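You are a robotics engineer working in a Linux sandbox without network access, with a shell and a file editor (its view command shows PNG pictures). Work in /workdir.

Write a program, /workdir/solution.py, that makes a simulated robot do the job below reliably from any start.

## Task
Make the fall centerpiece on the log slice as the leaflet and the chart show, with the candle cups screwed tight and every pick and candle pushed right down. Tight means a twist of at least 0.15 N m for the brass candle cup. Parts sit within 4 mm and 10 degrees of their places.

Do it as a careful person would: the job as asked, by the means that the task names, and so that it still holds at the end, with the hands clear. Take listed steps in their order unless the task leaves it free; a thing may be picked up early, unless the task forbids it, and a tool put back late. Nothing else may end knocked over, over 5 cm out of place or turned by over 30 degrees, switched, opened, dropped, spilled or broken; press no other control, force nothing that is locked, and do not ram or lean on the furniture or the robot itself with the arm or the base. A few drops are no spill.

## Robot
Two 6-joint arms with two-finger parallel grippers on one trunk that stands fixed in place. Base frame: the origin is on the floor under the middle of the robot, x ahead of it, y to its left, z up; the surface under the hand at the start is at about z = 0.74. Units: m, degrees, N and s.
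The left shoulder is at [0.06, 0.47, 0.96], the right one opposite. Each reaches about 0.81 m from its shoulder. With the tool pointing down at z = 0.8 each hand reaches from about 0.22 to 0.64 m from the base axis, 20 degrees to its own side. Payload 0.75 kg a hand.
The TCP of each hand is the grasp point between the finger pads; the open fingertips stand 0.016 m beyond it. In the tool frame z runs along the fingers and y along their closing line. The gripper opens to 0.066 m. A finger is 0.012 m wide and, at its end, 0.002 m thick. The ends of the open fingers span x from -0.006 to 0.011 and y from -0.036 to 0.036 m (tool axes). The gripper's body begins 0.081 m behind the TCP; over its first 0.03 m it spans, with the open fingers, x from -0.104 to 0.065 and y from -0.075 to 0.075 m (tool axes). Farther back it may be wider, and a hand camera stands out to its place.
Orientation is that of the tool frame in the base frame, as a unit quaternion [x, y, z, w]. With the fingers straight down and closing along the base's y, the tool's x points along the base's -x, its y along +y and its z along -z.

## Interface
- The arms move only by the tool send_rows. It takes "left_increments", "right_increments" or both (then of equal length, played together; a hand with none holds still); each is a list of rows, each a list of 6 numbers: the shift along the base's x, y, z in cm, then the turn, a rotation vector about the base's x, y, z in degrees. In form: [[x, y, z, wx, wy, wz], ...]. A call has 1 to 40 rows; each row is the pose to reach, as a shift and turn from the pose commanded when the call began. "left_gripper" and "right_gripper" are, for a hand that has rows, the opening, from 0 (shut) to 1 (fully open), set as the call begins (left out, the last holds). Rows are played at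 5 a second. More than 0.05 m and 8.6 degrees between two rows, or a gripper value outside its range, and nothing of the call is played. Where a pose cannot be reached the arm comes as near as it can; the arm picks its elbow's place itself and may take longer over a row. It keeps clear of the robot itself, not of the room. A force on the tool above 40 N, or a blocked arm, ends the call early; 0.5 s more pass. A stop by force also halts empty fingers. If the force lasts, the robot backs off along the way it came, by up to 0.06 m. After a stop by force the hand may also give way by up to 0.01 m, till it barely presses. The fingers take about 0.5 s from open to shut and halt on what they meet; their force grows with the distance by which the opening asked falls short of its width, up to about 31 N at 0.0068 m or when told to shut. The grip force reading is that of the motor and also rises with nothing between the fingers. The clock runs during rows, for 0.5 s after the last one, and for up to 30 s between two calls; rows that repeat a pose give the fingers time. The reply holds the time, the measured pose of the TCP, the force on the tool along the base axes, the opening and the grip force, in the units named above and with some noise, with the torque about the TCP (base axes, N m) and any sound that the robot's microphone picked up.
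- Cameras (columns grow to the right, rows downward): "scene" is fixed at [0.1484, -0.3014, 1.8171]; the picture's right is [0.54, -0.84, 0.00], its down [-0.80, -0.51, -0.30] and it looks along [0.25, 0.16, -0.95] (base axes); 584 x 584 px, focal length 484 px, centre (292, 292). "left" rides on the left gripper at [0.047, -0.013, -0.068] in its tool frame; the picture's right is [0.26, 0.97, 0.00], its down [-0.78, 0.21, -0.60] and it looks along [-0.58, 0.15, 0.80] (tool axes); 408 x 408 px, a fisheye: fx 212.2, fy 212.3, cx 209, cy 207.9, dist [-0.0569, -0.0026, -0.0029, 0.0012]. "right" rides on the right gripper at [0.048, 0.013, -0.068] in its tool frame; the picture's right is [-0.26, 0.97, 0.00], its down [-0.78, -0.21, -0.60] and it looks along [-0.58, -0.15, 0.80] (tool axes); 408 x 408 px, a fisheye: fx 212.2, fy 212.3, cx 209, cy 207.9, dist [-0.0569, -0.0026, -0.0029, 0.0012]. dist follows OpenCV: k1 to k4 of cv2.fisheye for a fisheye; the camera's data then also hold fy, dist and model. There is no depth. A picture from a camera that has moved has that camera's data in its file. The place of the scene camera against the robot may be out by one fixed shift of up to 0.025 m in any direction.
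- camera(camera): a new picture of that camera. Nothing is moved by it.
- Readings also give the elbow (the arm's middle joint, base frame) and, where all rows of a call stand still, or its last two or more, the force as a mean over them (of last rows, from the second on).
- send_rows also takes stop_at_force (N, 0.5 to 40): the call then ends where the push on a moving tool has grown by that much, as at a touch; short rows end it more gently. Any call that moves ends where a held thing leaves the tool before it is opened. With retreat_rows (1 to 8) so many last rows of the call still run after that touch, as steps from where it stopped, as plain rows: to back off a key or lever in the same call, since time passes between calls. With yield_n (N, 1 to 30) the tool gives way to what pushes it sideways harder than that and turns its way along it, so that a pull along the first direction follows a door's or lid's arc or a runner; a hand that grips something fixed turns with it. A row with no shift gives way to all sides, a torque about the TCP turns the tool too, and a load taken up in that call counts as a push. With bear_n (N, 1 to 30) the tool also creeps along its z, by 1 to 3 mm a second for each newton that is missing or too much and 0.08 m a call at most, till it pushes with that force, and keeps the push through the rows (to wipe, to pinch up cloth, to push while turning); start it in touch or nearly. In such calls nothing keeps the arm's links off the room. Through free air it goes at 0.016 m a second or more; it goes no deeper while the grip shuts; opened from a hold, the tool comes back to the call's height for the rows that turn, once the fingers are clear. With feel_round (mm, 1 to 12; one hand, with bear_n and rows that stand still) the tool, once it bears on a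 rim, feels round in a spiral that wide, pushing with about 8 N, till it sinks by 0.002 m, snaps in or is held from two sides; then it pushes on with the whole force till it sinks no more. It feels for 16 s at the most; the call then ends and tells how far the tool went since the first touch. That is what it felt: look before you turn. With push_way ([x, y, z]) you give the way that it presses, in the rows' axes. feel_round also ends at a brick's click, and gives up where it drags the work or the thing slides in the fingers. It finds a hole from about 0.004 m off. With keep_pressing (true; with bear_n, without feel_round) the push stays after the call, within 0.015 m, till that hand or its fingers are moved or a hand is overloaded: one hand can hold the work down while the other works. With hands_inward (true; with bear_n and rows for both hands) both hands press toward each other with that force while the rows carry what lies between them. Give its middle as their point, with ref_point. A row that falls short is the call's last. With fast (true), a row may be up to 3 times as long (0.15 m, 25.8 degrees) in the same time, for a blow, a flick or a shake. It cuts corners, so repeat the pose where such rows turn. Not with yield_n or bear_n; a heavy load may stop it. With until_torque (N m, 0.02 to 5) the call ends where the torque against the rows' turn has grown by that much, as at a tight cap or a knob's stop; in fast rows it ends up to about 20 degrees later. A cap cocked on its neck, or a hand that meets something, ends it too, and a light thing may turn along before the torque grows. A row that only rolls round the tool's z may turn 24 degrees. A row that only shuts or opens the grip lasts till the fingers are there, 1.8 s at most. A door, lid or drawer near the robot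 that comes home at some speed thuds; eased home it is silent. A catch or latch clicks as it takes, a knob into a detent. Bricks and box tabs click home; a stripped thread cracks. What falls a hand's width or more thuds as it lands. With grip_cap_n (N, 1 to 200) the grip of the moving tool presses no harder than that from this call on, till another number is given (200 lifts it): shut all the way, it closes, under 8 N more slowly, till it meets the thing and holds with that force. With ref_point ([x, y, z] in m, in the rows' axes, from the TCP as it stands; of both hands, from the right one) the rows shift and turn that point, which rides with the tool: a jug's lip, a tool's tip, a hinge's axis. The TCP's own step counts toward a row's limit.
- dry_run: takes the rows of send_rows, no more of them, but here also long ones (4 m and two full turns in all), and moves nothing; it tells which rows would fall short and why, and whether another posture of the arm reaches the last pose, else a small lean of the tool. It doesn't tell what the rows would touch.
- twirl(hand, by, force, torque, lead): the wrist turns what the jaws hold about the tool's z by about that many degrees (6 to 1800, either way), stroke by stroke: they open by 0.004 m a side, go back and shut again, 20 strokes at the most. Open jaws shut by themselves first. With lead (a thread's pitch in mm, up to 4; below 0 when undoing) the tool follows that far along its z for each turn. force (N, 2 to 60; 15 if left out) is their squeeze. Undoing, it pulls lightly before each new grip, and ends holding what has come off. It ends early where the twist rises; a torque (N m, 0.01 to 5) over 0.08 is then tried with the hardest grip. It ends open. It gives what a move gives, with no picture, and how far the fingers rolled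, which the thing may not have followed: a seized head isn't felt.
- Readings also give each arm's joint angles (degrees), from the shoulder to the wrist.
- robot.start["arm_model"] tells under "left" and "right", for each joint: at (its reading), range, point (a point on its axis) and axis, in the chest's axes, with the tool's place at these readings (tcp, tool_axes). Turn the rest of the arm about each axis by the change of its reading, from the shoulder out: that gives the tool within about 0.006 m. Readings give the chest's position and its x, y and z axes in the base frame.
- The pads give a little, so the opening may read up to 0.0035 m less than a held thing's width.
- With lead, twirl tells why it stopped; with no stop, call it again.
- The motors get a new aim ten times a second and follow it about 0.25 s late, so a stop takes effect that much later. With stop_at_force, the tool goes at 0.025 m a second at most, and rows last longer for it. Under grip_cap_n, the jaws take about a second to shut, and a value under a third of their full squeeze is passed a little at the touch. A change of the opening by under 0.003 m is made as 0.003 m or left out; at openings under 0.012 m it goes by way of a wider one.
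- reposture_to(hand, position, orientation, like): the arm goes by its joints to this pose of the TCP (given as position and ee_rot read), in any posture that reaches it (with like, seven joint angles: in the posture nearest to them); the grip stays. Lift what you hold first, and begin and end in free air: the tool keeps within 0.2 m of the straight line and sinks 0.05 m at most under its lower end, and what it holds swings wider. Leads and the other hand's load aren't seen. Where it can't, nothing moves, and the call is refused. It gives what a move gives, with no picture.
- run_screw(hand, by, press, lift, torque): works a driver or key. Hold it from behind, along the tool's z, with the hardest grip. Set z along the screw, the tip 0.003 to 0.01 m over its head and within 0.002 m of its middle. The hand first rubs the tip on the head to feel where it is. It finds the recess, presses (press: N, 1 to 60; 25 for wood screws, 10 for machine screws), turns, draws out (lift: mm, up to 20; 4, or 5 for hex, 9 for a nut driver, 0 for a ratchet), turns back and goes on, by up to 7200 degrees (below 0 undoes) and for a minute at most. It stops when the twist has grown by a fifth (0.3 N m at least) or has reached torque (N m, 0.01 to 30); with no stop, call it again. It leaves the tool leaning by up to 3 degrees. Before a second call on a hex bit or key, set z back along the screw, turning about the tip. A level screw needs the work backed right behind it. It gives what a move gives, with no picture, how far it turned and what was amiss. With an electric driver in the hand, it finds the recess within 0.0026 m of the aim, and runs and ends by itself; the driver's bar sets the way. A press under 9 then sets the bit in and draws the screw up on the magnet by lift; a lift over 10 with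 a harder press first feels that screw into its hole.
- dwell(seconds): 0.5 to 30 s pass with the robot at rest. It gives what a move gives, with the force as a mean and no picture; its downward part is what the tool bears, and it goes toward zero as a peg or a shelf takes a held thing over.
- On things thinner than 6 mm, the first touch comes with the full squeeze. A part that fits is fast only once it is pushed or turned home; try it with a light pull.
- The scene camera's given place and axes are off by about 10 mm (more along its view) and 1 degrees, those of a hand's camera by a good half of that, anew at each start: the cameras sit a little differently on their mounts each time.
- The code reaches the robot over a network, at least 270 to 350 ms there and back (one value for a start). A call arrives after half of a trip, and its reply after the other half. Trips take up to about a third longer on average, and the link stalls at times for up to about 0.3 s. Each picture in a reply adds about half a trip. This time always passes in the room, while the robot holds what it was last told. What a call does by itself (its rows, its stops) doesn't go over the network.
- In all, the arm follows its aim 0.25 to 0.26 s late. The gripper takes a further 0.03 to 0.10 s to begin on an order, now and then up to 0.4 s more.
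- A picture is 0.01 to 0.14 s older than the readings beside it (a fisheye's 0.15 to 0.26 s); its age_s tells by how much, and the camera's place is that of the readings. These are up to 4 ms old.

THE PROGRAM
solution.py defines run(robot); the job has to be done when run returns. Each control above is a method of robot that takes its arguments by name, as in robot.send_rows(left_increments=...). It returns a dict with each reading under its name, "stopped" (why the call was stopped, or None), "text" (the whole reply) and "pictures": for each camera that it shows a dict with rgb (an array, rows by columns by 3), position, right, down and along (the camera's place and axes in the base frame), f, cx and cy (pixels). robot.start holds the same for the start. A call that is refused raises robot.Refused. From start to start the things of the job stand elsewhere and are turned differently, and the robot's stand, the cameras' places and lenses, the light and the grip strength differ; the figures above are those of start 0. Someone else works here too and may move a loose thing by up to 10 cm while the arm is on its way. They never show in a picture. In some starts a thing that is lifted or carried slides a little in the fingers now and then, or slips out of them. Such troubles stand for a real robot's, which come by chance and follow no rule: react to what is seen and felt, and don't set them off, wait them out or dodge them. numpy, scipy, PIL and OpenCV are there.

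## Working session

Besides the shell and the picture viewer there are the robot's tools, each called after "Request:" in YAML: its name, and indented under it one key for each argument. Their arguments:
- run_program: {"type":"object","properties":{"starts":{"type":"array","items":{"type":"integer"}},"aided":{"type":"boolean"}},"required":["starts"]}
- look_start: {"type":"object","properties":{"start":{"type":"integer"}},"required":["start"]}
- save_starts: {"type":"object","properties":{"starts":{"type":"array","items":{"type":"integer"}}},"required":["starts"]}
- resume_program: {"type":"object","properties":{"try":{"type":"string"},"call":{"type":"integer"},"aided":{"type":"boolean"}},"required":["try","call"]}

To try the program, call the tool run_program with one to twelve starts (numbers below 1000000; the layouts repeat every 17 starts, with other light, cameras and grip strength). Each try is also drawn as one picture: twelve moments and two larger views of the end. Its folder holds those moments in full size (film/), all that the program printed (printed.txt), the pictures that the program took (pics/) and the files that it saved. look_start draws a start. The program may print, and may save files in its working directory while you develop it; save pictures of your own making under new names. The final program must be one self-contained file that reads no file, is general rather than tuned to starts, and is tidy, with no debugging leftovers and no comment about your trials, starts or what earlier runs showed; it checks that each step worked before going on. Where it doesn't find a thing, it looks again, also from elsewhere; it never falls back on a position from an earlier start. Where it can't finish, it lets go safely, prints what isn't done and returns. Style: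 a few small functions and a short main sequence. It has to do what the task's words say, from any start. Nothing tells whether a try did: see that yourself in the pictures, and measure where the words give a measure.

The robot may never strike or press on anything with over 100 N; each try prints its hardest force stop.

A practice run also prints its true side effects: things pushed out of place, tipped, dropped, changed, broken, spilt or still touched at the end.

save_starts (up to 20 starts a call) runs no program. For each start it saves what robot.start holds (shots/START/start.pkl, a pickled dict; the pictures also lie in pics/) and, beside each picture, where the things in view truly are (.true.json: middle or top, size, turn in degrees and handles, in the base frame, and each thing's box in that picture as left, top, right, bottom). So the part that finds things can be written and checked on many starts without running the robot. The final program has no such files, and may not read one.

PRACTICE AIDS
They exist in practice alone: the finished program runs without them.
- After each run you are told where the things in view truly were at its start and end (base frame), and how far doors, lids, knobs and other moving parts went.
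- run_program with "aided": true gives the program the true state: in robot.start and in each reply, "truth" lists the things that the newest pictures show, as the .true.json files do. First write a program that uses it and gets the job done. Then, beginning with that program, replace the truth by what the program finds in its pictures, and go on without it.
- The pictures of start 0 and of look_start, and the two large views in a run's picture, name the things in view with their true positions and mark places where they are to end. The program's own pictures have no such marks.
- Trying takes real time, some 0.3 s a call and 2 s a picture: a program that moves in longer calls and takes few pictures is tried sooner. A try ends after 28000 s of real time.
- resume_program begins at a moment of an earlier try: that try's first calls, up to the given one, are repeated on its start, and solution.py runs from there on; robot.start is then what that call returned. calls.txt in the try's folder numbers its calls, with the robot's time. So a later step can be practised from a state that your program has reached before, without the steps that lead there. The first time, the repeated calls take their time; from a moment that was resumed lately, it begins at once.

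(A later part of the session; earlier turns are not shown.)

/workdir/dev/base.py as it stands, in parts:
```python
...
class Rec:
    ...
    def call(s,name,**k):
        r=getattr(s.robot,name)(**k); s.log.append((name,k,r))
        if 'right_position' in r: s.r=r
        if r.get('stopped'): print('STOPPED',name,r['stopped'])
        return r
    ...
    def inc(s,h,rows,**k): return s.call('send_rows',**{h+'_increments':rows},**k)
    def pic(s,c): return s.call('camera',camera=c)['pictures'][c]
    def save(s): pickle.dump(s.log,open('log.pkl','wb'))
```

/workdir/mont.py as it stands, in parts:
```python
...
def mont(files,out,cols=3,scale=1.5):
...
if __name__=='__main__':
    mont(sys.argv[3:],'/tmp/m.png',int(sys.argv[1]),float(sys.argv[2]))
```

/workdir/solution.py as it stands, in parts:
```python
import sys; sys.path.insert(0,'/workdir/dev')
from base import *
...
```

```bash
cd /workdir; cat > dev/geo.py <<'E'
import numpy as np, cv2
from scipy.spatial.transform import Rotation as Rot
from scipy.optimize import least_squares
np.set_printoptions(precision=4,suppress=True,linewidth=160)
def T_of(p,R):
    T=np.eye(4); T[:3,:3]=R.as_matrix() if isinstance(R,Rot) else R; T[:3,3]=p; return T
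def T6(v): return T_of(v[:3],cv2.Rodrigues(np.array(v[3:6],float))[0])
def v6(T): return np.r_[T[:3,3],Rot.from_matrix(T[:3,:3]).as_rotvec()]
def inv(T):
    U=np.eye(4); U[:3,:3]=T[:3,:3].T; U[:3,3]=-T[:3,:3].T@T[:3,3]; return U
def tf(T,P): return np.asarray(P)@T[:3,:3].T+T[:3,3]
def camT(c):
    R=np.array([c['right'],c['down'],c['along']]).T; U,_,V=np.linalg.svd(R); return T_of(c['position'],U@V)
def proj(c,P):
    P=np.atleast_2d(P)
    if 'dist' not in c: return P[:,:2]/P[:,2:]*c['f']+[c['cx'],c['cy']]
    r=np.hypot(P[:,0],P[:,1])+1e-12; t=np.arctan2(r,P[:,2]); k=c['dist']; t2=t*t
    td=t*(1+t2*(k[0]+t2*(k[1]+t2*(k[2]+t2*k[3]))))
    return P[:,:2]*(td/r)[:,None]*[c['f'],c['fy']]+[c['cx'],c['cy']]
def rays(c,uv):
    uv=np.atleast_2d(uv); x=(uv-[c['cx'],c['cy']])/[c['f'],c.get('fy',c['f'])]
    if 'dist' not in c: d=np.c_[x,np.ones(len(x))]; return d/np.linalg.norm(d,axis=1)[:,None]
    td=np.linalg.norm(x,axis=1)+1e-12; t=td.copy(); k=c['dist']
    for _ in range(12): t2=t*t; t=td/(1+t2*(k[0]+t2*(k[1]+t2*(k[2]+t2*k[3]))))
    return np.c_[x*(np.sin(t)/td)[:,None],np.cos(t)]
def onplane(c,T,uv,z):
    d=rays(c,uv)@T[:3,:3].T; return T[:3,3]+d*((z-T[2,3])/d[:,2])[:,None]
def Ry(a): c,s=np.cos(a),np.sin(a); return np.array([[c,0,s],[0,1,0],[-s,0,c]])
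def Rz(a): c,s=np.cos(a),np.sin(a); return np.array([[c,-s,0],[s,c,0],[0,0,1]])
SIDE={'left':1,'right':-1}
LINK=np.array([[0,0,0],[0.05955,0,0.3],[0,0,0.2],[0,0,0.1],[0,0,0.1047],[0,0,0.0951]])
def frames(h,q):
    R=np.eye(3); p=np.array([0.06,0.47*SIDE[h],0.96]); out=[]
    for j,f in enumerate((Rz,Ry,Ry,Rz,Ry,Rz)):
        R=R@f(q[j]); out.append((p,R)); p=p+R@LINK[j]
    return out,T_of(p,R)
def fk(h,q): return frames(h,q)[1]
def ik(h,T):
    w=T[:3,3]-0.1998*T[:3,2]-[0.06,0.47*SIDE[h],0.96]
    q1=np.arctan2(w[1],w[0]); r=np.hypot(w[0],w[1]); d=np.hypot(r,w[2]); a=np.hypot(0.05955,0.3); b=0.3; al=np.arctan2(0.05955,0.3)
    if d>a+b: return None
    e=np.arccos((d*d-a*a-b*b)/(2*a*b)); q2=np.arctan2(r,w[2])-np.arctan2(b*np.sin(e),a+b*np.cos(e))-al; q3=e+al
    M=(Rz(q1)@Ry(q2+q3)).T@T[:3,:3]
    return np.array([q1,q2,q3,np.arctan2(M[1,2],M[0,2]),np.arccos(np.clip(M[2,2],-1,1)),np.arctan2(M[2,1],-M[2,0])])
def joints(h,r):
    q=np.radians(np.delete(r[h+'_joint angles'],2)); q[[0,3,5]]*=-SIDE[h]; return q
def toolT(h,r): return T_of(r[h+'_position'],Rot.from_quat(r[h+'_ee_rot']))
def dark_spots(rgb):
    g=rgb.astype(np.float32); y=g[...,0]*.5+g[...,1]*.4+g[...,2]*.1
    bg=cv2.morphologyEx(cv2.GaussianBlur(y,(0,0),0.7),cv2.MORPH_CLOSE,cv2.getStructuringElement(cv2.MORPH_ELLIPSE,(17,17)))
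    d=1-y/(bg+4); n,lab,st,ce=cv2.connectedComponentsWithStats(((d>0.33)&(bg>50)).astype(np.uint8))
    out=[]
    for i in range(1,n):
        x,yy,w,hh,a=st[i]
        if a<3 or max(w,hh)>34 or x<4 or yy<4 or x+w>rgb.shape[1]-4 or yy+hh>rgb.shape[0]-4: continue
        sl=np.s_[yy-4:yy+hh+4,x-4:x+w+4]; m=(lab[sl]==i).astype(np.uint8)
        m1=cv2.dilate(m,np.ones((3,3),np.uint8))>0; m2=cv2.dilate(m,np.ones((5,5),np.uint8))>0; ring=(cv2.dilate(m,np.ones((7,7),np.uint8))>0)&~m2
        c=g[sl][ring]; wood=(c[:,0]>c[:,2]*1.2)&(c[:,1]>c[:,0]*.68)&(c[:,1]<c[:,0]*1.0)&(y[sl][ring]>0.7*np.median(y[sl][ring]))
        if wood.mean()<0.95: continue
        dd=1-y[sl]/np.median(y[sl][ring])
        if dd.max()<0.4: continue
        wgt=np.clip(dd-0.15,0,0.6)*m1; Y,X=np.mgrid[sl]
        out.append([(X*wgt).sum()/wgt.sum(),(Y*wgt).sum()/wgt.sum(),wgt.sum()/0.6])
    return np.array(out).reshape(-1,3)
E
cat > /tmp/a.py <<'E'
import sys; sys.path.insert(0,'/workdir/dev')
from geo import *; import pickle
L=pickle.load(open('/workdir/runs/004_start4/log.pkl','rb'))
last=None; k=0; ims=[]
for n,a,r in L:
    if 'right_position' in r: last=r
    if n=='camera':
        h=a['camera']; c=r['pictures'][h]; sp=dark_spots(c['rgb'])
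        if h=='scene':
            P=onplane(c,camT(c),sp[:,:2],0.78)-[0.459,-0.132,0]; P=P[np.hypot(P[:,0],P[:,1])<0.16]; P-=P.mean(0)
            print(sorted((round(np.degrees(np.arctan2(p[1],p[0])),1),round(np.hypot(*p[:2]),4)) for p in P).__repr__().replace('np.float64',''))
            continue
        k+=1
        if k%9==0:
            M=inv(toolT(h,last))@camT(c); print(h,v6(M),np.degrees(ik(h,toolT(h,last))-joints(h,last)).round(2),len(sp))
            im=c['rgb'][...,::-1].copy()
            for s in sp: cv2.circle(im,(int(s[0]),int(s[1])),8,(255,0,255))
            ims.append(im)
sys.path.insert(0,'/workdir'); from mont import mont; mont(ims[:8],'/tmp/m.png',4,1)
E
python3 /tmp/a.py
```

```text
[((-104.2), (0.1546)), ((-60.2), (0.1236)), ((-33.9), (0.1032)), ((-1.2), (0.0848)), ((38.6), (0.0757)), ((80.2), (0.0808)), ((114.9), (0.0968)), ((143.0), (0.1171)), ((166.6), (0.1362))]
right [ 0.048   0.0126 -0.0673 -0.4489 -0.5815  1.7588] [ 0.01 -0.03  0.06  0.02  0.01  0.1 ] 6
right [ 0.0479  0.0126 -0.0673 -0.4485 -0.5807  1.7608] [-0.02 -0.06  0.    0.1  -0.04 -0.02] 9
right [ 0.0475  0.0125 -0.0671 -0.4496 -0.5817  1.7585] [-0.01 -0.44  0.78 -0.   -0.4   0.13] 17
right [ 0.0479  0.0128 -0.067  -0.4485 -0.5821  1.7586] [-0.   -0.07  0.09 -0.01 -0.03  0.12] 8
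right [ 0.0478  0.0128 -0.0671 -0.4483 -0.5843  1.7585] [ 0.02  0.04 -0.05  0.05  0.01 -0.02] 14
[((-179.5), (0.1224)), ((-148.3), (0.1219)), ((-121.8), (0.1208)), ((-95.1), (0.1195)), ((-68.1), (0.1182)), ((-40.8), (0.1171)), ((-13.3), (0.116)), ((14.5), (0.1158)), ((42.1), (0.1164)), ((69.6), (0.1178)), ((96.5), (0.1194)), ((123.2), (0.121)), ((149.4), (0.1222))]
left [ 0.0482 -0.0131 -0.0696 -0.5435 -0.4196  1.2646] [ 0.01  0.66 -1.32 -0.07  0.62 -0.03] 14
left [ 0.0493 -0.0135 -0.0651 -0.5421 -0.4106  1.2664] [ 0.01 -0.43  0.87 -0.17 -0.52  0.03] 14
left [ 0.0488 -0.0135 -0.0676 -0.5446 -0.4171  1.2641] [ 0.05 -0.16  0.39 -0.03 -0.24 -0.04] 15
left [ 0.0485 -0.0138 -0.0673 -0.5433 -0.4164  1.2643] [-0.01 -1.84  3.57  0.05 -1.92  0.07] 15
left [ 0.0485 -0.0137 -0.0677 -0.5431 -0.4165  1.2636] [-0.01 -0.05  0.05  0.07 -0.11 -0.09] 13/workdir/dev/geo.py:63: RuntimeWarning: invalid value encountered in scalar divide
  out.append([(X*wgt).sum()/wgt.sum(),(Y*wgt).sum()/wgt.sum(),wgt.sum()/0.6])
```

View /tmp/m.png

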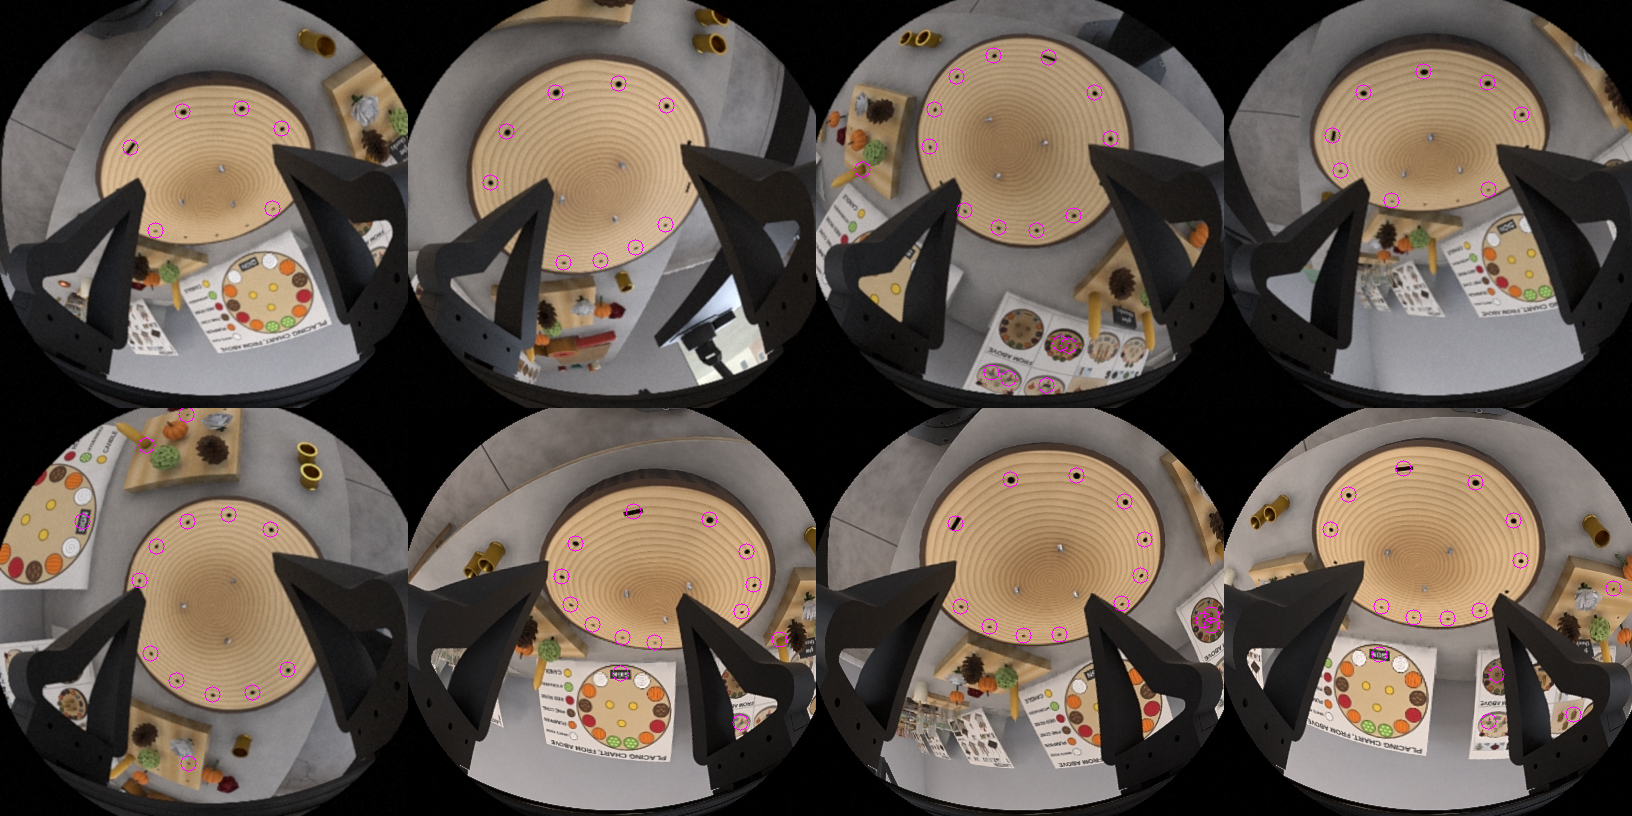

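```bash
cd /workdir; cat > dev/pnp.py <<'E'
import sys; sys.path.insert(0,'/workdir/dev')
from geo import *; import pickle
def log_model(r=0.12,a0=32,da=26.9):
    a=np.radians([0]+[a0+da*i for i in range(6)]+[-(a0+da*i) for i in range(5,-1,-1)])
    return np.c_[-r*np.cos(a),-r*np.sin(a),0*a]
def pnp(c,T0,P,sp):
    sp=sp[np.isfinite(sp[:,0])]
    if len(sp)<5: return None
    d=rays(c,sp[:,:2]); Q=tf(inv(T0),P); e=Q/np.linalg.norm(Q,axis=1)[:,None]
    hyp=[]
    for i in range(len(d)):
        for j in range(len(e)):
            if d[i]@e[j]>np.cos(0.17):
                w=np.cross(e[j],d[i]); e2=Rot.from_rotvec(w).apply(e); m=np.arccos(np.clip((e2@d.T).max(1),-1,1))
                hyp.append((np.minimum(m,0.06).sum()+0.3*np.linalg.norm(w),w))
    best=None
    for _,w in sorted(hyp,key=lambda x:x[0])[:4]:
        x=np.r_[0,0,0,w]
        for th in (12,6,3):
            D=np.linalg.norm(proj(c,tf(T6(x),Q))[:,None]-sp[None,:,:2],axis=2); j=np.where(D.min(1)<th)[0]; i=D.argmin(1)[j]
            if len(j)<5: break
            x=least_squares(lambda x:np.r_[(proj(c,tf(T6(x),Q[j]))-sp[i,:2]).ravel(),x[:3]*10],x,loss='soft_l1').x
        else:
            sc=len(j)-D.min(1)[j].mean()
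            if best is None or sc>best[0]: best=(sc,T0@inv(T6(x)),j,sp[i,:2])
    return best
def views(path):
    L=pickle.load(open(path,'rb')); t=[t for t in L[0][2]['truth'] if 'log' in t['name']][0]
    TL=T_of(np.r_[t['centre'][:2],0.78],Rz(np.radians(t['yaw']+90))); P=tf(TL,log_model()); out=[]; last=prev=L[0][2]
    for n,a,r in L:
        if 'right_position' in r: prev=last; last=r
        if n=='camera' and a['camera']!='scene':
            h=a['camera']; c=r['pictures'][h]; b=pnp(c,camT(c),P,dark_spots(c['rgb']))
            if b and len(b[2])>=6: out.append(dict(h=h,c={k:v for k,v in c.items() if k!='rgb'},T=b[1],j=b[2],uv=b[3],q=joints(h,last),dq=joints(h,last)-joints(h,prev),tool=toolT(h,last),F=last[h+'_force'],TL=TL))
    return out
if __name__=='__main__':
    V={s:views(f'/workdir/runs/004_start{s}/log.pkl') for s in (0,4,7)}
    pickle.dump(V,open('/tmp/V.pkl','wb'))
    for s in V: print(s,len(V[s]))
E
python3 dev/pnp.py 2>&1 | grep -v -i warn; cat > /tmp/b.py <<'E'
import sys; sys.path.insert(0,'/workdir/dev')
from pnp import *
V=pickle.load(open('/tmp/V.pkl','rb'))
A=[v for s in V for v in V[s] if len(v['j'])>=9]
M=log_model()
for it in range(6):
    num=np.zeros((13,3)); den=np.zeros(13); rs=[]
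    for v in A:
        P=tf(v['TL'],M)[v['j']]
        f=lambda x:(proj(v['c'],tf(inv(v['T']@T6(x)),P))-v['uv']).ravel()
        r=least_squares(f,np.zeros(6)); v['T']=v['T']@T6(r.x); rs+=list(r.fun)
        Q=tf(inv(v['TL']),onplane(v['c'],v['T'],v['uv'],0.78)); w=1/np.linalg.norm(P-v['T'][:3,3],axis=1)**4
        num[v['j']]+=Q*w[:,None]; den[v['j']]+=w
    M=num/den[:,None]; print(np.std(rs))
M0=M-M.mean(0)+log_model().mean(0)
print(np.hypot(M0[:,0],M0[:,1])*1000,np.degrees(np.arctan2(-M0[:,1],-M0[:,0])))
E
python3 /tmp/b.py
```

```text
  out.append([(X*wgt).sum()/wgt.sum(),(Y*wgt).sum()/wgt.sum(),wgt.sum()/0.6])
0 87
4 89
7 88
0.08773877471965286
0.07838227349077549
0.07680398238445899
0.07624710766464834
0.07595216382145145
0.0757645339980916
[119.9024 119.8393 119.9065 119.8807 119.9371 119.8952 119.9306 119.9711 120.0746 120.1423 120.0222 119.9847 119.9943] [   0.0295   32.0622   58.932    85.8008  112.6801  139.5598  166.4622 -166.5163 -139.6079 -112.6949  -85.7727  -58.8457  -31.923 ]
```

```bash
cd /workdir; cat > /tmp/c.py <<'E'
import sys; sys.path.insert(0,'/workdir/dev')
from pnp import *
V=pickle.load(open('/tmp/V.pkl','rb'))
M=log_model()
MN={'right':T6([0.0479,0.0126,-0.0672,-0.4486,-0.5817,1.7588]),'left':T6([0.0486,-0.0135,-0.0676,-0.5433,-0.4165,1.264])}
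MASS=[(1,[0.02,0,0.2],0.8),(2,[0,0,0.1],0.35),(3,[0,0,0.05],0.4),(4,[0,0,0.05],0.12),(5,[-0.01,0,-0.03],0.6)]
def grav(h,q):
    F,_=frames(h,q); tau=np.zeros(6)
    for l,c,m in MASS:
        p=F[l][0]+F[l][1]@c
        for j in range(l+1):
            ax=F[j][1][:,2 if j in(0,3,5) else 1]; tau[j]+=ax@np.cross(p-F[j][0],[0,0,-9.81*m])
    return tau
for s in V:
  for h in ('right','left'):
    A=[v for v in V[s] if v['h']==h and len(v['j'])>=7]
    for v in A: v['tau']=grav(h,v['q']); v['Tr']=camT(v['c'])@inv(MN[h]); v['f0']=inv(fk(h,v['q']))@v['Tr']
    E=np.array([v6(inv(camT(v['c']))@v['T']) for v in A]); print('==',s,h,len(A),'raw',(E[:,:3].mean(0)*1e3).round(1),(E[:,:3].std(0)*1e3).round(1),np.degrees(E[:,3:].mean(0)).round(2),np.degrees(E[:,3:].std(0)).round(2))
    def res(x,mode):
        o=[]
        for v in A:
            dq=x[:6]+x[15:21]*v['tau']*(mode>0)+x[21:27]*np.tanh(v['dq']/0.01)*(mode>1)+x[27:33]*np.tanh(v['tau']/0.03)*(mode>2)
            T=fk(h,v['q']+dq)@v['f0']@T6(x[6:12])@MN[h]
            TL=v['TL']@T6([x[12],x[13],0,0,0,x[14]])
            o.append((proj(v['c'],tf(inv(T)@TL,M[v['j']]))-v['uv']).ravel())
        return np.r_[np.concatenate(o),x*2,x[12:14]*300,x[14]*10]
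    for mode in range(4):
        r=least_squares(res,np.zeros(33),args=(mode,),loss='soft_l1'); x=r.x
        print(mode,'rms %.2f'%r.fun[:-36].std(),'off',np.degrees(x[:6]).round(2),'mount',(x[6:9]*1e3).round(1),np.degrees(x[9:12]).round(2),'log',(x[12:14]*1e3).round(1))
        if mode: print('     k',np.degrees(x[15:21]).round(2),'dir',np.degrees(x[21:27]).round(2),'play',np.degrees(x[27:33]).round(2))
E
python3 /tmp/c.py
```

```text
== 0 right 44 raw [ -4.6   6.5 -20.7] [1.9 2.4 1.3] [-0.54 -1.49  2.11] [1.02 0.54 0.43]
0 rms 0.44 off [-0.18 -1.24  0.33  0.87 -0.42  8.41] mount [  6.2  -6.5 -13.3] [ 0.41 -0.44 -6.26] log [1.3 1.8]
1 rms 0.24 off [-0.2  -1.56  0.52  0.9  -0.6   0.2 ] mount [  7.3  -5.4 -16.2] [ 0.48 -0.34  1.99] log [0.3 0.3]
     k [ 0.    0.08  0.03 -0.92 -1.01  3.23] dir [0. 0. 0. 0. 0. 0.] play [0. 0. 0. 0. 0. 0.]
2 rms 0.23 off [-0.2  -1.62  0.64  0.9  -0.6  -1.56] mount [  7.5  -5.2 -16.2] [ 0.48 -0.34  3.76] log [0.2 0.2]
     k [ 0.    0.08  0.   -0.92 -1.02  2.07] dir [ 0.01 -0.02 -0.02  0.   -0.01 -0.02] play [0. 0. 0. 0. 0. 0.]
3 rms 0.23 off [-0.2  -0.81  0.32  0.9  -0.6  -1.19] mount [  7.4  -5.2 -16.2] [ 0.48 -0.35  3.4 ] log [0.2 0.2]
     k [ 0.    0.08  0.   -0.84 -1.01  2.02] dir [ 0.01 -0.03 -0.02  0.   -0.01 -0.02] play [-0.   -0.81  0.32 -0.01 -0.   -0.  ]
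== 0 left 42 raw [  1.7   9.3 -15. ] [2.1 2.5 1.8] [ 1.22 -1.4   0.35] [0.83 0.7  0.33]
0 rms 0.26 off [ 0.74 -0.87  0.08 -1.69  1.33  6.3 ] mount [ 2.2 -3.6 -8.2] [ 0.03  0.1  -4.63] log [-0.6  1. ]
1 rms 0.21 off [ 0.71 -0.87 -0.12 -1.66  1.26  3.7 ] mount [  2.7  -3.3 -10.8] [ 0.06  0.16 -2.12] log [-0.9  1.5]
     k [ 0.    0.02  0.08 -0.96 -1.36  8.68] dir [0. 0. 0. 0. 0. 0.] play [0. 0. 0. 0. 0. 0.]
2 rms 0.21 off [ 0.71 -0.86 -0.   -1.66  1.28  4.57] mount [  2.6  -3.4 -10.7] [ 0.06  0.16 -2.98] log [-0.9  1.5]
     k [-0.    0.02  0.03 -0.95 -1.27  9.76] dir [-0.01  0.01  0.01 -0.01 -0.   -0.02] play [0. 0. 0. 0. 0. 0.]
3 rms 0.20 off [ 0.72 -0.47  0.08 -1.66  1.3   4.29] mount [  2.7  -3.3 -10.5] [ 0.06  0.13 -2.66] log [-0.9  1.6]
     k [ 0.    0.03 -0.01 -1.15 -1.18  0.64] dir [ 0.    0.01  0.01 -0.01 -0.01 -0.02] play [ 0.   -0.47  0.08  0.05  0.01  0.29]
== 4 right 41 raw [ 0.8 10.  -9.4] [2.8 4.1 3.4] [ 0.74 -1.36  1.72] [0.78 1.14 0.92]
0 rms 1.01 off [-0.86 -0.77 -0.18  1.08  1.84 39.74] mount [-2.   2.4 -5.7] [ -0.03   0.07 -38.11] log [-0.2 -0.1]
1 rms 0.87 off [-0.9  -0.34  1.19  1.12  1.88 12.42] mount [ -2.5   1.3 -10.2] [ -0.02   0.16 -10.7 ] log [-0.3 -0.2]
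     k [-0.    0.03 -0.53 -2.05 -1.02  8.83] dir [0. 0. 0. 0. 0. 0.] play [0. 0. 0. 0. 0. 0.]
2 rms 0.84 off [-0.88 -0.38  1.73  1.1   1.87  6.9 ] mount [-2.7  1.  -9.6] [-0.01  0.15 -5.12] log [-0.4 -0.3]
     k [ 0.    0.03 -0.68 -1.88 -0.98  8.9 ] dir [0.02 0.06 0.03 0.02 0.03 0.02] play [0. 0. 0. 0. 0. 0.]
3 rms 0.84 off [-0.88 -0.2   0.86  1.09  1.89  5.39] mount [-2.7  0.9 -9.6] [ 0.01  0.16 -3.65] log [-0.4 -0.3]
     k [ 0.    0.03 -0.68 -1.91 -1.76  0.19] dir [0.02 0.07 0.05 0.02 0.04 0.03] play [-0.   -0.2   0.86 -0.    0.09  0.28]
== 4 left 45 raw [-9.7  5.2 -7. ] [0.9 3.  3. ] [-2.32  0.61 -0.19] [0.35 0.97 0.64]
0 rms 0.77 off [-1.13 -0.48  0.4   1.58 -2.34  1.03] mount [-0.3  1.1 -6.3] [-0.65  0.35 -2.73] log [ 0.5 -0.8]
1 rms 0.74 off [-1.04 -0.06 -3.26  1.45 -2.05  2.55] mount [ 0.2  0.7 -6.7] [-0.75  0.27 -4.19] log [ 0.1 -0.1]
     k [ 0.   -0.06  1.11  0.05 -2.22 -0.11] dir [0. 0. 0. 0. 0. 0.] play [0. 0. 0. 0. 0. 0.]
2 rms 0.72 off [-1.05 -0.05 -3.33  1.44 -2.04  1.65] mount [ 0.   0.7 -6.3] [-0.77  0.2  -3.33] log [ 0. -0.]
     k [-0.   -0.07  1.16  0.33 -2.09 -0.26] dir [0.03 0.03 0.03 0.06 0.03 0.03] play [0. 0. 0. 0. 0. 0.]
3 rms 0.70 off [-1.04 -0.11 -1.46  1.45 -2.22  0.6 ] mount [ 0.3  0.8 -6.5] [-0.73  0.17 -2.22] log [-0.3  0.4]
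     k [-0.   -0.06  1.08 -0.18 -2.72  0.34] dir [0.04 0.03 0.02 0.07 0.02 0.04] play [-0.   -0.11 -1.46  0.07  0.29  0.  ]
== 7 right 44 raw [-8.1  7.2 -9.2] [2.3 5.7 3.8] [-0.2   1.57  2.71] [3.69 1.4  1.  ]
0 rms 1.95 off [-1.7  -1.17  0.7   4.88 -0.22  5.14] mount [ 0.6 -5.  -4.3] [-0.13 -0.36 -5.68] log [0.9 1.4]
1 rms 1.94 off [-1.7  -1.96 -0.89  4.89 -0.44  5.12] mount [ 0.5 -5.1 -5.1] [-0.14 -0.22 -5.78] log [0.7 1. ]
     k [-0.    0.07  0.58 -0.42 -0.62  0.65] dir [0. 0. 0. 0. 0. 0.] play [0. 0. 0. 0. 0. 0.]
2 rms 1.87 off [-1.72 -2.14  0.18  4.94 -0.23  3.29] mount [ 0.8 -5.3 -5.4] [-0.23 -0.28 -3.9 ] log [0.6 0.9]
     k [ 0.    0.12  0.17 -0.42 -0.26  3.92] dir [ 0.02 -0.05  0.01  0.03 -0.09 -0.02] play [0. 0. 0. 0. 0. 0.]
3 rms 1.87 off [-1.72 -1.12  0.34  4.94 -0.24  3.39] mount [ 0.8 -5.3 -5.3] [-0.22 -0.3  -4.  ] log [0.5 0.8]
     k [-0.    0.12  0.03 -0.37 -0.83 -8.24] dir [ 0.02 -0.05  0.01  0.03 -0.09 -0.02] play [ 0.   -1.12  0.34  0.    0.08  0.39]
== 7 left 43 raw [-1.8  5.1 13.7] [2.9 3.1 2.7] [-0.65  1.65  2.96] [3.12 1.84 1.46]
0 rms 2.51 off [ -1.01   0.07  -1.26   4.21   2.2  -56.83] mount [ -7.9 -10.9  13.1] [-0.41 -0.57 57.54] log [-0.7  0.8]
1 rms 2.40 off [ -0.97   1.62  -0.03   4.21   2.13 -56.67] mount [ -7.3 -10.5   6.4] [-0.56 -0.54 57.06] log [-0.4  0.5]
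     k [-0.   -0.07 -0.53 -3.19 -2.41 -2.52] dir [0. 0. 0. 0. 0. 0.] play [0. 0. 0. 0. 0. 0.]
2 rms 2.37 off [ -0.99   1.21  -0.17   4.22   2.   -53.42] mount [ -7.9 -10.4   6.8] [-0.65 -0.47 53.72] log [-0.7  0.8]
     k [ 0.   -0.04 -0.4  -3.08 -2.12 -5.52] dir [-0.03  0.04  0.18 -0.02  0.26 -0.  ] play [0. 0. 0. 0. 0. 0.]
3 rms 2.37 off [ -1.     0.55  -0.3    4.23   1.89 -53.05] mount [ -8.1 -10.3   6.9] [-0.66 -0.46 53.25] log [-0.9  1. ]
     k [ 0.   -0.04 -0.22 -3.1  -0.81  4.37] dir [-0.02  0.05  0.19 -0.02  0.27 -0.  ] play [-0.    0.55 -0.3   0.02 -0.15 -0.34]
```

```bash
cd /workdir; cat > /tmp/d.py <<'E'
exec(open('/tmp/c.py').read().split('for s in V:')[0])
def fkg(h,q,G):
    T=T_of([0.06,0.47*SIDE[h],0.96],np.eye(3))
    for j,f in enumerate((Rz,Ry,Ry,Rz,Ry,Rz)):
        T=T@G[j]@T_of([0,0,0],f(q[j]))@T_of(LINK[j],np.eye(3))
    return T
for s,h in ((7,'right'),(7,'left'),(4,'right')):
    A=[v for v in V[s] if v['h']==h and len(v['j'])>=7]
    for v in A: v['tau']=grav(h,v['q']); v['Tr']=camT(v['c'])@inv(MN[h]); v['f0']=inv(fk(h,v['q']))@v['Tr']
    qm=np.mean([v['q'] for v in A],0)
    def res(y,idx):
        x=np.zeros(100); x[idx]=y; o=[]; G=[T6(x[40+6*j:46+6*j]) for j in range(6)]; TX=T6(x[6:12])@MN[h]
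        for v in A:
            dq=x[:6]+x[15:21]*v['tau']+x[21:27]*(v['q']-qm)+x[27:33]*(v['q']-qm)**2
            T=T6(x[80:86])@fkg(h,v['q']+dq,G)@v['f0']@TX
            TL=v['TL']@T6([x[12],x[13],0,0,0,x[14]])
            o.append((proj(v['c'],tf(inv(T)@TL,M[v['j']]))-v['uv']).ravel())
        return np.r_[np.concatenate(o),x*10,x[12:14]*300,x[14]*10]
    b=list(range(21))
    for name,idx in (('gain',b+list(range(21,27))),('quad',b+list(range(21,33))),('base',b+list(range(40,46))),('geom',b+list(range(40,76)))):
        r=least_squares(res,np.zeros(len(idx)),args=(idx,),loss='soft_l1'); x=np.zeros(100); x[idx]=r.x
        print(s,h,name,'rms %.2f'%r.fun[:-103].std(),'off',np.degrees(x[:6]).round(2),'mount',(x[6:9]*1e3).round(1),np.degrees(x[9:12]).round(2),'log',(x[12:14]*1e3).round(1))
        print('     k',np.degrees(x[15:21]).round(2),'gain',x[21:27].round(3),x[27:33].round(3))
        if name in('base','geom'): print('     ',[np.r_[g[:3]*1e3,np.degrees(g[3:])].round(1).tolist() for g in x[40:76].reshape(6,6) if g.any()])
E
python3 /tmp/d.py
```

```text
7 right gain rms 1.94 off [-1.69 -1.73 -0.57  4.96 -0.27  3.71] mount [ 1.1 -5.1 -4.6] [-0.15 -0.13 -4.3 ] log [0.8 1.3]
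     k [-0.    0.06  0.42 -2.65 -2.18  2.69] gain [ 0.002 -0.006 -0.007 -0.019 -0.016 -0.001] [0. 0. 0. 0. 0. 0.]
7 right quad rms 1.93 off [-1.69 -2.04  2.03  5.   -0.21  3.85] mount [ 1.2 -5.1 -4.9] [-0.14 -0.14 -4.38] log [0.8 1.2]
     k [ 0.    0.1  -0.38 -2.69 -1.22  4.71] gain [ 0.001 -0.     0.    -0.018 -0.013 -0.001] [ 0.     0.017 -0.009 -0.006 -0.003 -0.001]
7 right base rms 1.93 off [-0.81 -0.31 -0.8   4.85 -0.87  4.05] mount [ 0.4 -5.3  0.5] [-0.26 -0.41 -4.67] log [0. 0.]
     k [-0.    0.01  0.49  1.57  1.14 -5.06] gain [0. 0. 0. 0. 0. 0.] [0. 0. 0. 0. 0. 0.]
      [[-1.1, -2.7, 11.0, 0.3, -0.4, -0.8]]
7 right geom rms 1.71 off [-0.26 -0.3  -0.43  1.5  -0.19  0.67] mount [  1.   -5.2 142.3] [-0.24 -0.34 -2.05] log [0. 0.]
     k [ 0.   -0.06  0.8   0.42  1.02 -0.26] gain [0. 0. 0. 0. 0. 0.] [0. 0. 0. 0. 0. 0.]
      [[-2.3, -2.0, 9.3, 0.5, 0.0, -0.3], [1.0, -2.0, 9.3, 0.4, -0.3, -0.3], [7.0, -2.0, -1.9, 0.5, -0.4, -0.2], [7.5, -2.0, -0.3, 0.9, -0.5, 1.5], [-4.3, 0.8, -0.3, -0.3, -0.2, 1.5], [0.7, 1.0, -140.2, 0.5, -0.2, 0.7]]
7 left gain rms 2.36 off [ -0.97  -0.52   2.18   4.19   1.88 -48.34] mount [-8.7 -9.5  6.4] [-0.65 -0.6  48.65] log [-1.5  1.8]
     k [ 0.    0.15 -0.99 -1.83  1.07 -3.27] gain [-0.012 -0.009  0.003  0.001  0.021 -0.001] [0. 0. 0. 0. 0. 0.]
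7 left quad rms 2.14 off [ -1.07   5.15  -2.58   4.58   1.13 -48.37] mount [ -9.4 -10.    5.4] [-0.41 -0.71 48.64] log [-2.2  2.6]
     k [ 0.   -0.59  0.74  2.28  0.06 -6.57] gain [-0.013  0.039  0.009  0.029  0.036 -0.   ] [ 0.005 -0.009 -0.009 -0.036  0.038  0.002]
7 left base rms 2.38 off [ -0.48   5.83  -0.89   4.03   1.02 -55.85] mount [ -7.7 -11.   14.6] [-0.4  -0.55 56.1 ] log [ 0. -0.]
     k [-0.   -0.19 -0.39  0.17  0.48 -6.91] gain [0. 0. 0. 0. 0. 0.] [0. 0. 0. 0. 0. 0.]
      [[-3.0, 1.3, 19.9, -1.1, -1.5, -0.5]]
7 left geom rms 1.83 off [  0.25   0.57   0.57   1.29   0.37 -31.33] mount [ -5.8 -10.7 215.2] [ 0.01 -0.64 62.87] log [-0.  0.]
     k [-0.   -0.02 -0.71 -0.35  0.64 -5.61] gain [0. 0. 0. 0. 0. 0.] [0. 0. 0. 0. 0. 0.]
      [[11.7, -6.7, 0.9, 0.4, -0.2, 0.2], [-12.5, -3.1, 1.0, 0.7, 0.6, 0.2], [0.4, -3.0, 3.2, 0.4, 0.6, -1.7], [-3.8, -3.0, -0.1, 0.7, 0.6, 1.3], [-3.9, -1.0, -0.1, -0.2, 0.4, 1.3], [0.1, -0.9, -202.5, -0.5, 0.3, -31.3]]
4 right gain rms 0.81 off [-0.9   1.08  2.16  1.13  1.71  1.57] mount [ -2.8   0.9 -10.2] [-0.   -0.02  0.2 ] log [-2.  -1.4]
     k [-0.   -0.19 -0.6   0.39 -0.05  3.91] gain [-0.001  0.018 -0.001  0.015  0.008  0.001] [0. 0. 0. 0. 0. 0.]
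4 right quad rms 0.80 off [-0.89 -0.36  2.02  1.12  1.51 -0.26] mount [ -2.6   0.9 -10.2] [ 0.01 -0.02  2.09] log [-2.2 -1.6]
     k [-0.   -0.03 -0.49 -0.03 -0.75  2.77] gain [-0.001  0.006 -0.003  0.011  0.006  0.001] [ 0.001  0.01  -0.001 -0.     0.008  0.   ]
4 right base rms 0.80 off [-0.2   2.56  0.16  1.18  1.45  2.19] mount [-2.9  0.7 -6.6] [-0.06  0.07 -0.45] log [-0.  0.]
     k [-0.   -0.07 -0.37 -0.2   0.46  2.61] gain [0. 0. 0. 0. 0. 0.] [0. 0. 0. 0. 0. 0.]
      [[1.2, -3.8, 10.8, 0.4, -1.0, -0.2]]
4 right geom rms 0.67 off [-0.23  0.6   0.49  0.42  0.44 -0.25] mount [  -2.8    0.6 -233.6] [-0.04  0.04  2.15] log [-0.  0.]
     k [ 0.   -0.1  -0.37 -0.22 -0.19  1.82] gain [0. 0. 0. 0. 0. 0.] [0. 0. 0. 0. 0. 0.]
      [[4.3, -1.6, 4.0, 0.1, -0.6, -0.2], [-4.1, 0.6, 3.9, -0.3, 0.6, -0.2], [6.7, 0.6, 1.9, -0.1, 0.5, -0.1], [0.7, 0.6, -0.5, -0.5, 0.5, 0.4], [-1.0, 0.6, -0.5, 0.2, 0.4, 0.4], [3.5, 0.6, 227.0, -0.2, 0.4, -0.2]]
```

```bash
cd /workdir; cat > /tmp/e.py <<'E'
exec(open('/tmp/c.py').read().split('for s in V:')[0])
for s,h in ((7,'right'),(7,'left')):
    A=[v for v in V[s] if v['h']==h and len(v['j'])>=7]
    for v in A: v['tau']=grav(h,v['q']); v['Tr']=camT(v['c'])@inv(MN[h]); v['f0']=inv(fk(h,v['q']))@v['Tr']
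    def model(v,x):
        dq=x[:6]+x[15:21]*v['tau']
        T=fk(h,v['q']+dq)@v['f0']; T[:3,3]=(fk(h,v['q']+dq+x[21:27])@v['f0'])[:3,3]+x[27:30]
        return T@T6(x[6:12])@MN[h], v['TL']@T6([x[12],x[13],0,0,0,x[14]])
    def res(y,idx):
        x=np.zeros(30); x[idx]=y; o=[]
        for v in A:
            T,TL=model(v,x)
            o.append((proj(v['c'],tf(inv(T)@TL,M[v['j']]))-v['uv']).ravel())
        return np.r_[np.concatenate(o),x*10,x[12:14]*300,x[14]*10]
    for name,idx in (('sep',list(range(30))),('plain',list(range(21)))):
        r=least_squares(res,np.zeros(len(idx)),args=(idx,),loss='soft_l1'); x=np.zeros(30); x[idx]=r.x
        print(s,h,name,'rms %.2f'%r.fun[:-33].std(),'off',np.degrees(x[:6]).round(2),'mount',(x[6:9]*1e3).round(1),np.degrees(x[9:12]).round(2),'log',(x[12:14]*1e3).round(1),np.degrees(x[21:27]).round(2),x[27:30])
    for v in A[:22]:
        T,TL=model(v,x); Tt=TL@inv(v['TL'])@v['T']; E=v6(inv(T@inv(MN[h]))@Tt@inv(MN[h]))
        print(np.degrees(v['q']).round(0),np.degrees(v['dq']).round(0),(E[:3]*1e3).round(1),np.degrees(E[3:]).round(2),len(v['j']))
E
python3 /tmp/e.py
```

```text
7 right sep rms 1.91 off [-1.82 -0.51 -1.08  4.66 -0.52  3.75] mount [ 0.6 -5.5 -0.4] [-0.39 -0.39 -4.96] log [-0.  0.] [ 0.78  0.66  0.1   0.06 -0.25  0.02] [ 0.004  -0.005   0.0156]
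7 right plain rms 1.94 off [-1.69 -1.96 -0.87  4.89 -0.45  4.12] mount [ 0.6 -5.1 -5.1] [-0.14 -0.22 -4.78] log [0.7 1.1] [0. 0. 0. 0. 0. 0.] [0. 0. 0.]
[ 55.  65.  17.  -4.  99. -36.] [-20.  40. -77.  30.  48. -91.] [-3.4 -1.6 -8.5] [ 0.85 -1.31  0.03] 11
[ 71.  55.  38. -20.  90.  66.] [ 15. -11.  21. -16.  -9. 102.] [ 0.5 -1.   0.3] [ 0.02 -0.04 -0.11] 9
[ 66.  64.  18. -11.  98.  66.] [ -5.   9. -20.   8.   8.  -0.] [ 0.1  0.5 -3.8] [-0.71 -0.23  0.11] 9
[ 52.  65.  17.  10.  94. -52.] [ -14.    1.   -1.   21.   -3. -117.] [0.4 1.  0.1] [ 0.27 -0.12  0.15] 8
[ 52.  66.  16.  10.  95. -52.] [-0.  0. -1.  0.  1.  0.] [0.6 1.3 0.3] [ 0.17 -0.08  0.16] 8
[ 52.  66.  15.   9.  95. -41.] [ 0.  1. -1. -1.  0. 11.] [-0.   0.6 -0.1] [ 0.09 -0.04  0.13] 8
[ 52.  66.  15.   9.  95. -41.] [ 0.  0. -1. -0.  0.  0.] [-0.7  0.2  0.1] [ 0.09 -0.01  0.06] 8
[ 68.  64.  16. -14.  89.  59.] [ 16.  -2.   2. -23.  -6.  99.] [ 0.9  0.4 -1.7] [-0.22 -0.01  0.09] 11
[65. 64. 14. -9. 92. 60.] [-3.  0. -2.  5.  3.  1.] [-0.1  0.6 -0.3] [ 0.07 -0.    0.01] 11
[65. 65. 13. -8. 92. 60.] [-0.  0. -1.  1.  1.  0.] [ 1.4 -1.7  6.1] [ 1.14  0.68 -0.17] 11
[66. 39. 57. -6. 72. 83.] [  1. -26.  44.   2. -20.  23.] [0.  1.1 0.1] [ 0.13 -0.06 -0.16] 10
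[59. 61. 16.  4. 97. 21.] [ -7.  22. -41.  10.  25. -62.] [-0.4  0.3 -1.8] [-0.08 -0.34  0.11] 11
[ 36.  51.  52.  24.  79. -76.] [-23. -11.  35.  20. -18. -96.] [-0.1 -0.4  0.9] [-0.19 -0.03 -0.1 ] 8
[ 43.  67.  16.  12. 102. -61.] [  7.  16. -36. -12.  23.  14.] [-2.9 -1.2 -5.3] [ 1.04 -0.61 -0.28] 10
[ 44.  67.  14.  10. 102. -58.] [ 1.  0. -1. -2.  1.  3.] [2.2 0.5 5.3] [-0.83  0.41  0.36] 10
[ 46.  67.  15.   8. 101. -40.] [ 2. -0.  1. -2. -2. 19.] [0.1 0.5 2.2] [-0.15  0.05  0.07] 11
[ 46.  66.  16.   8. 100. -41.] [ 0. -1.  1.  0. -1. -1.] [0.3 0.6 0.3] [ 0.07 -0.12  0.08] 11
[ 63.  58.  36. -20.  83. -76.] [ 17.  -8.  20. -28. -18. -36.] [0.5 0.8 0.1] [ 0.01  0.04 -0.07] 11
[ 63.  67.  15. -21.  96. -74.] [  0.   9. -21.  -1.  13.   2.] [-0.1 -0.6 -1.1] [ 0.23 -0.13  0.12] 10
[ 49.  30.  87.  15.  48. -18.] [-14. -37.  72.  35. -48.  56.] [-0.8 -0.6  0.7] [-0.14  0.32 -0.15] 9
[51. 65. 16.  9. 99. 44.] [  2.  35. -71.  -6.  51.  63.] [-0.7  3.  -6.1] [-0.72 -0.87 -0.11] 11
[51. 65. 18.  9. 98. 42.] [ 0. -0.  2.  1. -1. -3.] [ 1.2 -0.4  0.3] [ 0.09 -0.02  0.15] 10
7 left sep rms 2.02 off [ -1.97   1.16   1.81   4.66   1.26 -68.26] mount [ -5.7 -11.7  11.2] [-0.35 -0.68 66.77] log [0. 0.] [ 2.96 -1.22 -0.61 -3.02  1.23 30.63] [-0.0078 -0.0088 -0.0003]
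7 left plain rms 2.41 off [ -0.97   1.61  -0.02   4.21   2.14 -50.48] mount [-8.3 -9.7  6.4] [-0.6  -0.5  50.86] log [-0.4  0.5] [0. 0. 0. 0. 0. 0.] [0. 0. 0.]
[-49.  59.  15.   4. 117.  55.] [-45.  71. -99.   5.  39.  59.] [3.3 0.4 5.4] [ 1.08  0.19 -0.35] 10
[ -60.   49.   50.   10.   70. -107.] [ -11.  -10.   35.    6.  -46. -162.] [ 0.8 -1.1  0.8] [-0.41 -0.02  0.17] 10
[-41.  21.  90. -18.  59. -19.] [ 18. -28.  40. -29. -12.  88.] [ 1.4 -2.3 -0.5] [-0.45 -0.04 -0.02] 11
[-52.  20. 103.  -3.  40. -42.] [-11.  -1.  13.  15. -19. -23.] [ 0.2  0.  -1.6] [-0.28  0.   -0.1 ] 10
[-74.  24.  96.  29.  46. -79.] [-22.   3.  -6.  32.   6. -37.] [-0.6  1.5  1. ] [ 0.21  0.38 -0.08] 12
[-49.  32.  72.  -0.  75.  35.] [ 25.   9. -24. -29.  29. 115.] [-0.2 -1.  -0.3] [0.02 0.01 0.13] 9
[-51.  66.  15.   1. 110. -41.] [ -1.  34. -57.   1.  35. -76.] [-0.1  2.5  0.5] [ 0.21 -0.23 -0.32] 9
[-50.  68.  12.   0. 111. -41.] [ 0.  2. -3. -0.  1.  0.] [ 1.8  0.2 -0.3] [-0.2  -0.55  0.19] 8
[-50.  68.  12.   0. 111. -41.] [0. 1. 0. 0. 0. 0.] [ 1.7 -0.2 -0. ] [-0.01 -0.53  0.23] 8
[-50.  68.  13.   0. 111. -40.] [ 0. -1.  1. -0.  0.  1.] [ 1.8 -0.6  0.3] [-0.05 -0.4   0.17] 9
[-53.  24.  91.   7.  57.  30.] [ -2. -44.  78.   7. -54.  70.] [ 1.2 -0.8 -0.6] [ 0.32 -0.2   0.17] 10
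[-53.  62.  17.   3. 116. -13.] [ -0.  38. -74.  -5.  58. -43.] [-0.3  7.   2.6] [ 0.66  0.15 -0.85] 11
[-53.  62.  15.   3. 117. -10.] [ 0.  1. -1.  0.  1.  3.] [0.5 5.  0.7] [ 0.24 -0.17 -0.57] 11
[-35.  37.  66. -19.  80.  67.] [ 18. -25.  51. -22. -37.  77.] [-2.  -0.5  0.6] [-0.22  0.39 -0.12] 11
[-48.  60.  18.  -2. 107.  57.] [-13.  23. -48.  17.  27. -10.] [7.9 2.7 5.7] [ 1.21  0.3  -1.12] 11
[-48.  60.  16.  -2. 108.  56.] [ 0.  1. -2.  0.  1. -1.] [ 6.5  4.2 -0.1] [ 0.13 -0.12 -1.03] 11
[-48.  40.  56.   4.  89.  59.] [  0. -20.  40.   6. -19.   3.] [-0.5  0.5 -0.4] [ 0.07 -0.05  0.22] 10
[-54.  33.  71.  10.  83.  45.] [ -6.  -7.  15.   6.  -7. -14.] [ 0.2  0.3 -0.5] [ 0.14 -0.3   0.28] 11
[-61.  21.  91.  18.  57. -68.] [  -7.  -12.   20.    8.  -26. -113.] [0.1 0.1 0. ] [0.11 0.28 0.08] 11
[-51.  54.  28.  -2. 105.  48.] [ 10.  33. -63. -20.  48. 116.] [-1.6  0.4 -0.7] [ 0.16  0.03 -0.03] 11
[-53.  25.  78.  -2.  71.  -8.] [ -2. -29.  50.  -0. -35. -56.] [ 0.7 -0.7 -0.1] [-0.07  0.04  0.11] 11
[-45.  40.  61.  -6.  73. -66.] [  8.  15. -18.  -4.   2. -58.] [ 1.7 -1.6 -0.1] [-0.15 -0.29  0.08] 9
```

```bash
cd /workdir; sed -i "s/len(v\['j'\])>=7\]/len(v['j'])>=7 and v['q'][2]>0.55]/; s/x\*2,/x*10,/" /tmp/c.py; python3 /tmp/c.py | grep -v "^[23] " | awk 'NR%6!=5 && NR%6!=0'
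```

```text
== 0 right 42 raw [ -4.6   6.5 -20.7] [1.9 2.4 1.3] [-0.55 -1.53  2.12] [1.03 0.53 0.44]
0 rms 0.44 off [-0.18 -1.23  0.31  0.87 -0.4   1.89] mount [  6.9  -5.7 -13.2] [ 0.45 -0.42  0.26] log [1.3 1.8]
1 rms 0.24 off [-0.2  -1.48  0.51  0.9  -0.57  0.85] mount [  7.2  -5.5 -16.3] [ 0.48 -0.34  1.34] log [0.4 0.5]
     k [ 0.    0.07  0.01 -1.01 -0.99  2.8 ] dir [0. 0. 0. 0. 0. 0.] play [0. 0. 0. 0. 0. 0.]
== 0 left 5 raw [ -0.8  10.8 -13.2] [2.5 2.8 1.9] [ 1.41 -0.23  0.14] [0.42 0.77 0.59]
0 rms 0.20 off [ 0.79 -0.8   0.05 -1.85  1.27  0.65] mount [ 2.8 -4.6 -9.3] [-0.27  0.08  0.57] log [-0.8  1.2]
1 rms 0.17 off [ 0.74 -0.88  0.76 -1.78  1.24  0.59] mount [  2.7  -4.3 -10.9] [-0.26  0.19  0.53] log [-0.8  1.3]
     k [ 0.    0.03 -0.2  -0.7  -1.04  1.02] dir [0. 0. 0. 0. 0. 0.] play [0. 0. 0. 0. 0. 0.]
== 4 right 28 raw [ 1.3 10.1 -9.6] [2.6 3.8 3.6] [ 0.65 -1.36  1.96] [0.83 1.07 0.88]
0 rms 0.52 off [-0.88 -1.01  0.29  1.1   1.64  3.13] mount [-2.8  0.7 -6.3] [ 0.01  0.02 -1.56] log [-1.5 -1.1]
1 rms 0.26 off [-0.86 -1.37  0.82  1.13  1.58  0.72] mount [-2.5  0.8 -9.9] [0.06 0.08 0.91] log [-3.6 -2.4]
     k [ 0.    0.08 -0.08 -1.08 -1.38  4.33] dir [0. 0. 0. 0. 0. 0.] play [0. 0. 0. 0. 0. 0.]
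== 4 left 5 raw [-8.7  3.8 -5.9] [1.1 4.6 3.7] [-1.89  0.27  0.16] [0.64 1.26 0.76]
0 rms 0.22 off [-1.17 -0.26 -0.09  1.66 -2.04 -0.62] mount [-0.2  2.4 -6.5] [-0.43  0.41 -0.64] log [ 0.8 -1.1]
1 rms 0.15 off [-1.1  -0.51 -2.06  1.55 -2.12 -0.58] mount [ 0.3  1.7 -6. ] [-0.53  0.29 -0.67] log [-0.3  0.6]
     k [ 0.   -0.04  0.82  0.38 -1.13  0.97] dir [0. 0. 0. 0. 0. 0.] play [0. 0. 0. 0. 0. 0.]
== 7 right 13 raw [-6.9  5.7 -8.4] [2.6 5.5 3.1] [-0.33  0.5   3.26] [3.57 1.51 1.38]
0 rms 0.37 off [-1.71 -0.93  0.07  4.91  0.08  0.3 ] mount [ 0.7 -4.9 -3.4] [-0.04 -0.27 -1.02] log [1.7 3.2]
1 rms 0.21 off [-1.71 -1.36  0.98  4.96 -0.13 -0.53] mount [ 0.8 -4.9 -6.1] [-0.05 -0.07 -0.19] log [1.5 2.7]
     k [ 0.    0.07 -0.22 -1.42 -1.16  0.82] dir [0. 0. 0. 0. 0. 0.] play [0. 0. 0. 0. 0. 0.]
== 7 left 25 raw [-3.   6.5 14.5] [2.5 2.4 2.4] [-0.58  0.42  3.83] [3.28 1.34 1.23]
0 rms 0.39 off [-1.   -0.38 -0.17  4.04  1.75  2.53] mount [-13.3   0.6  11.2] [-0.86 -0.39 -2.41] log [-3.3  4.1]
1 rms 0.25 off [-0.95 -0.48  0.19  4.03  1.65  1.23] mount [-13.    0.    8.3] [-0.91 -0.31 -1.18] log [-3.9  5.1]
     k [ 0.    0.04 -0.06 -1.2  -1.11  2.88] dir [0. 0. 0. 0. 0. 0.] play [0. 0. 0. 0. 0. 0.]
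```

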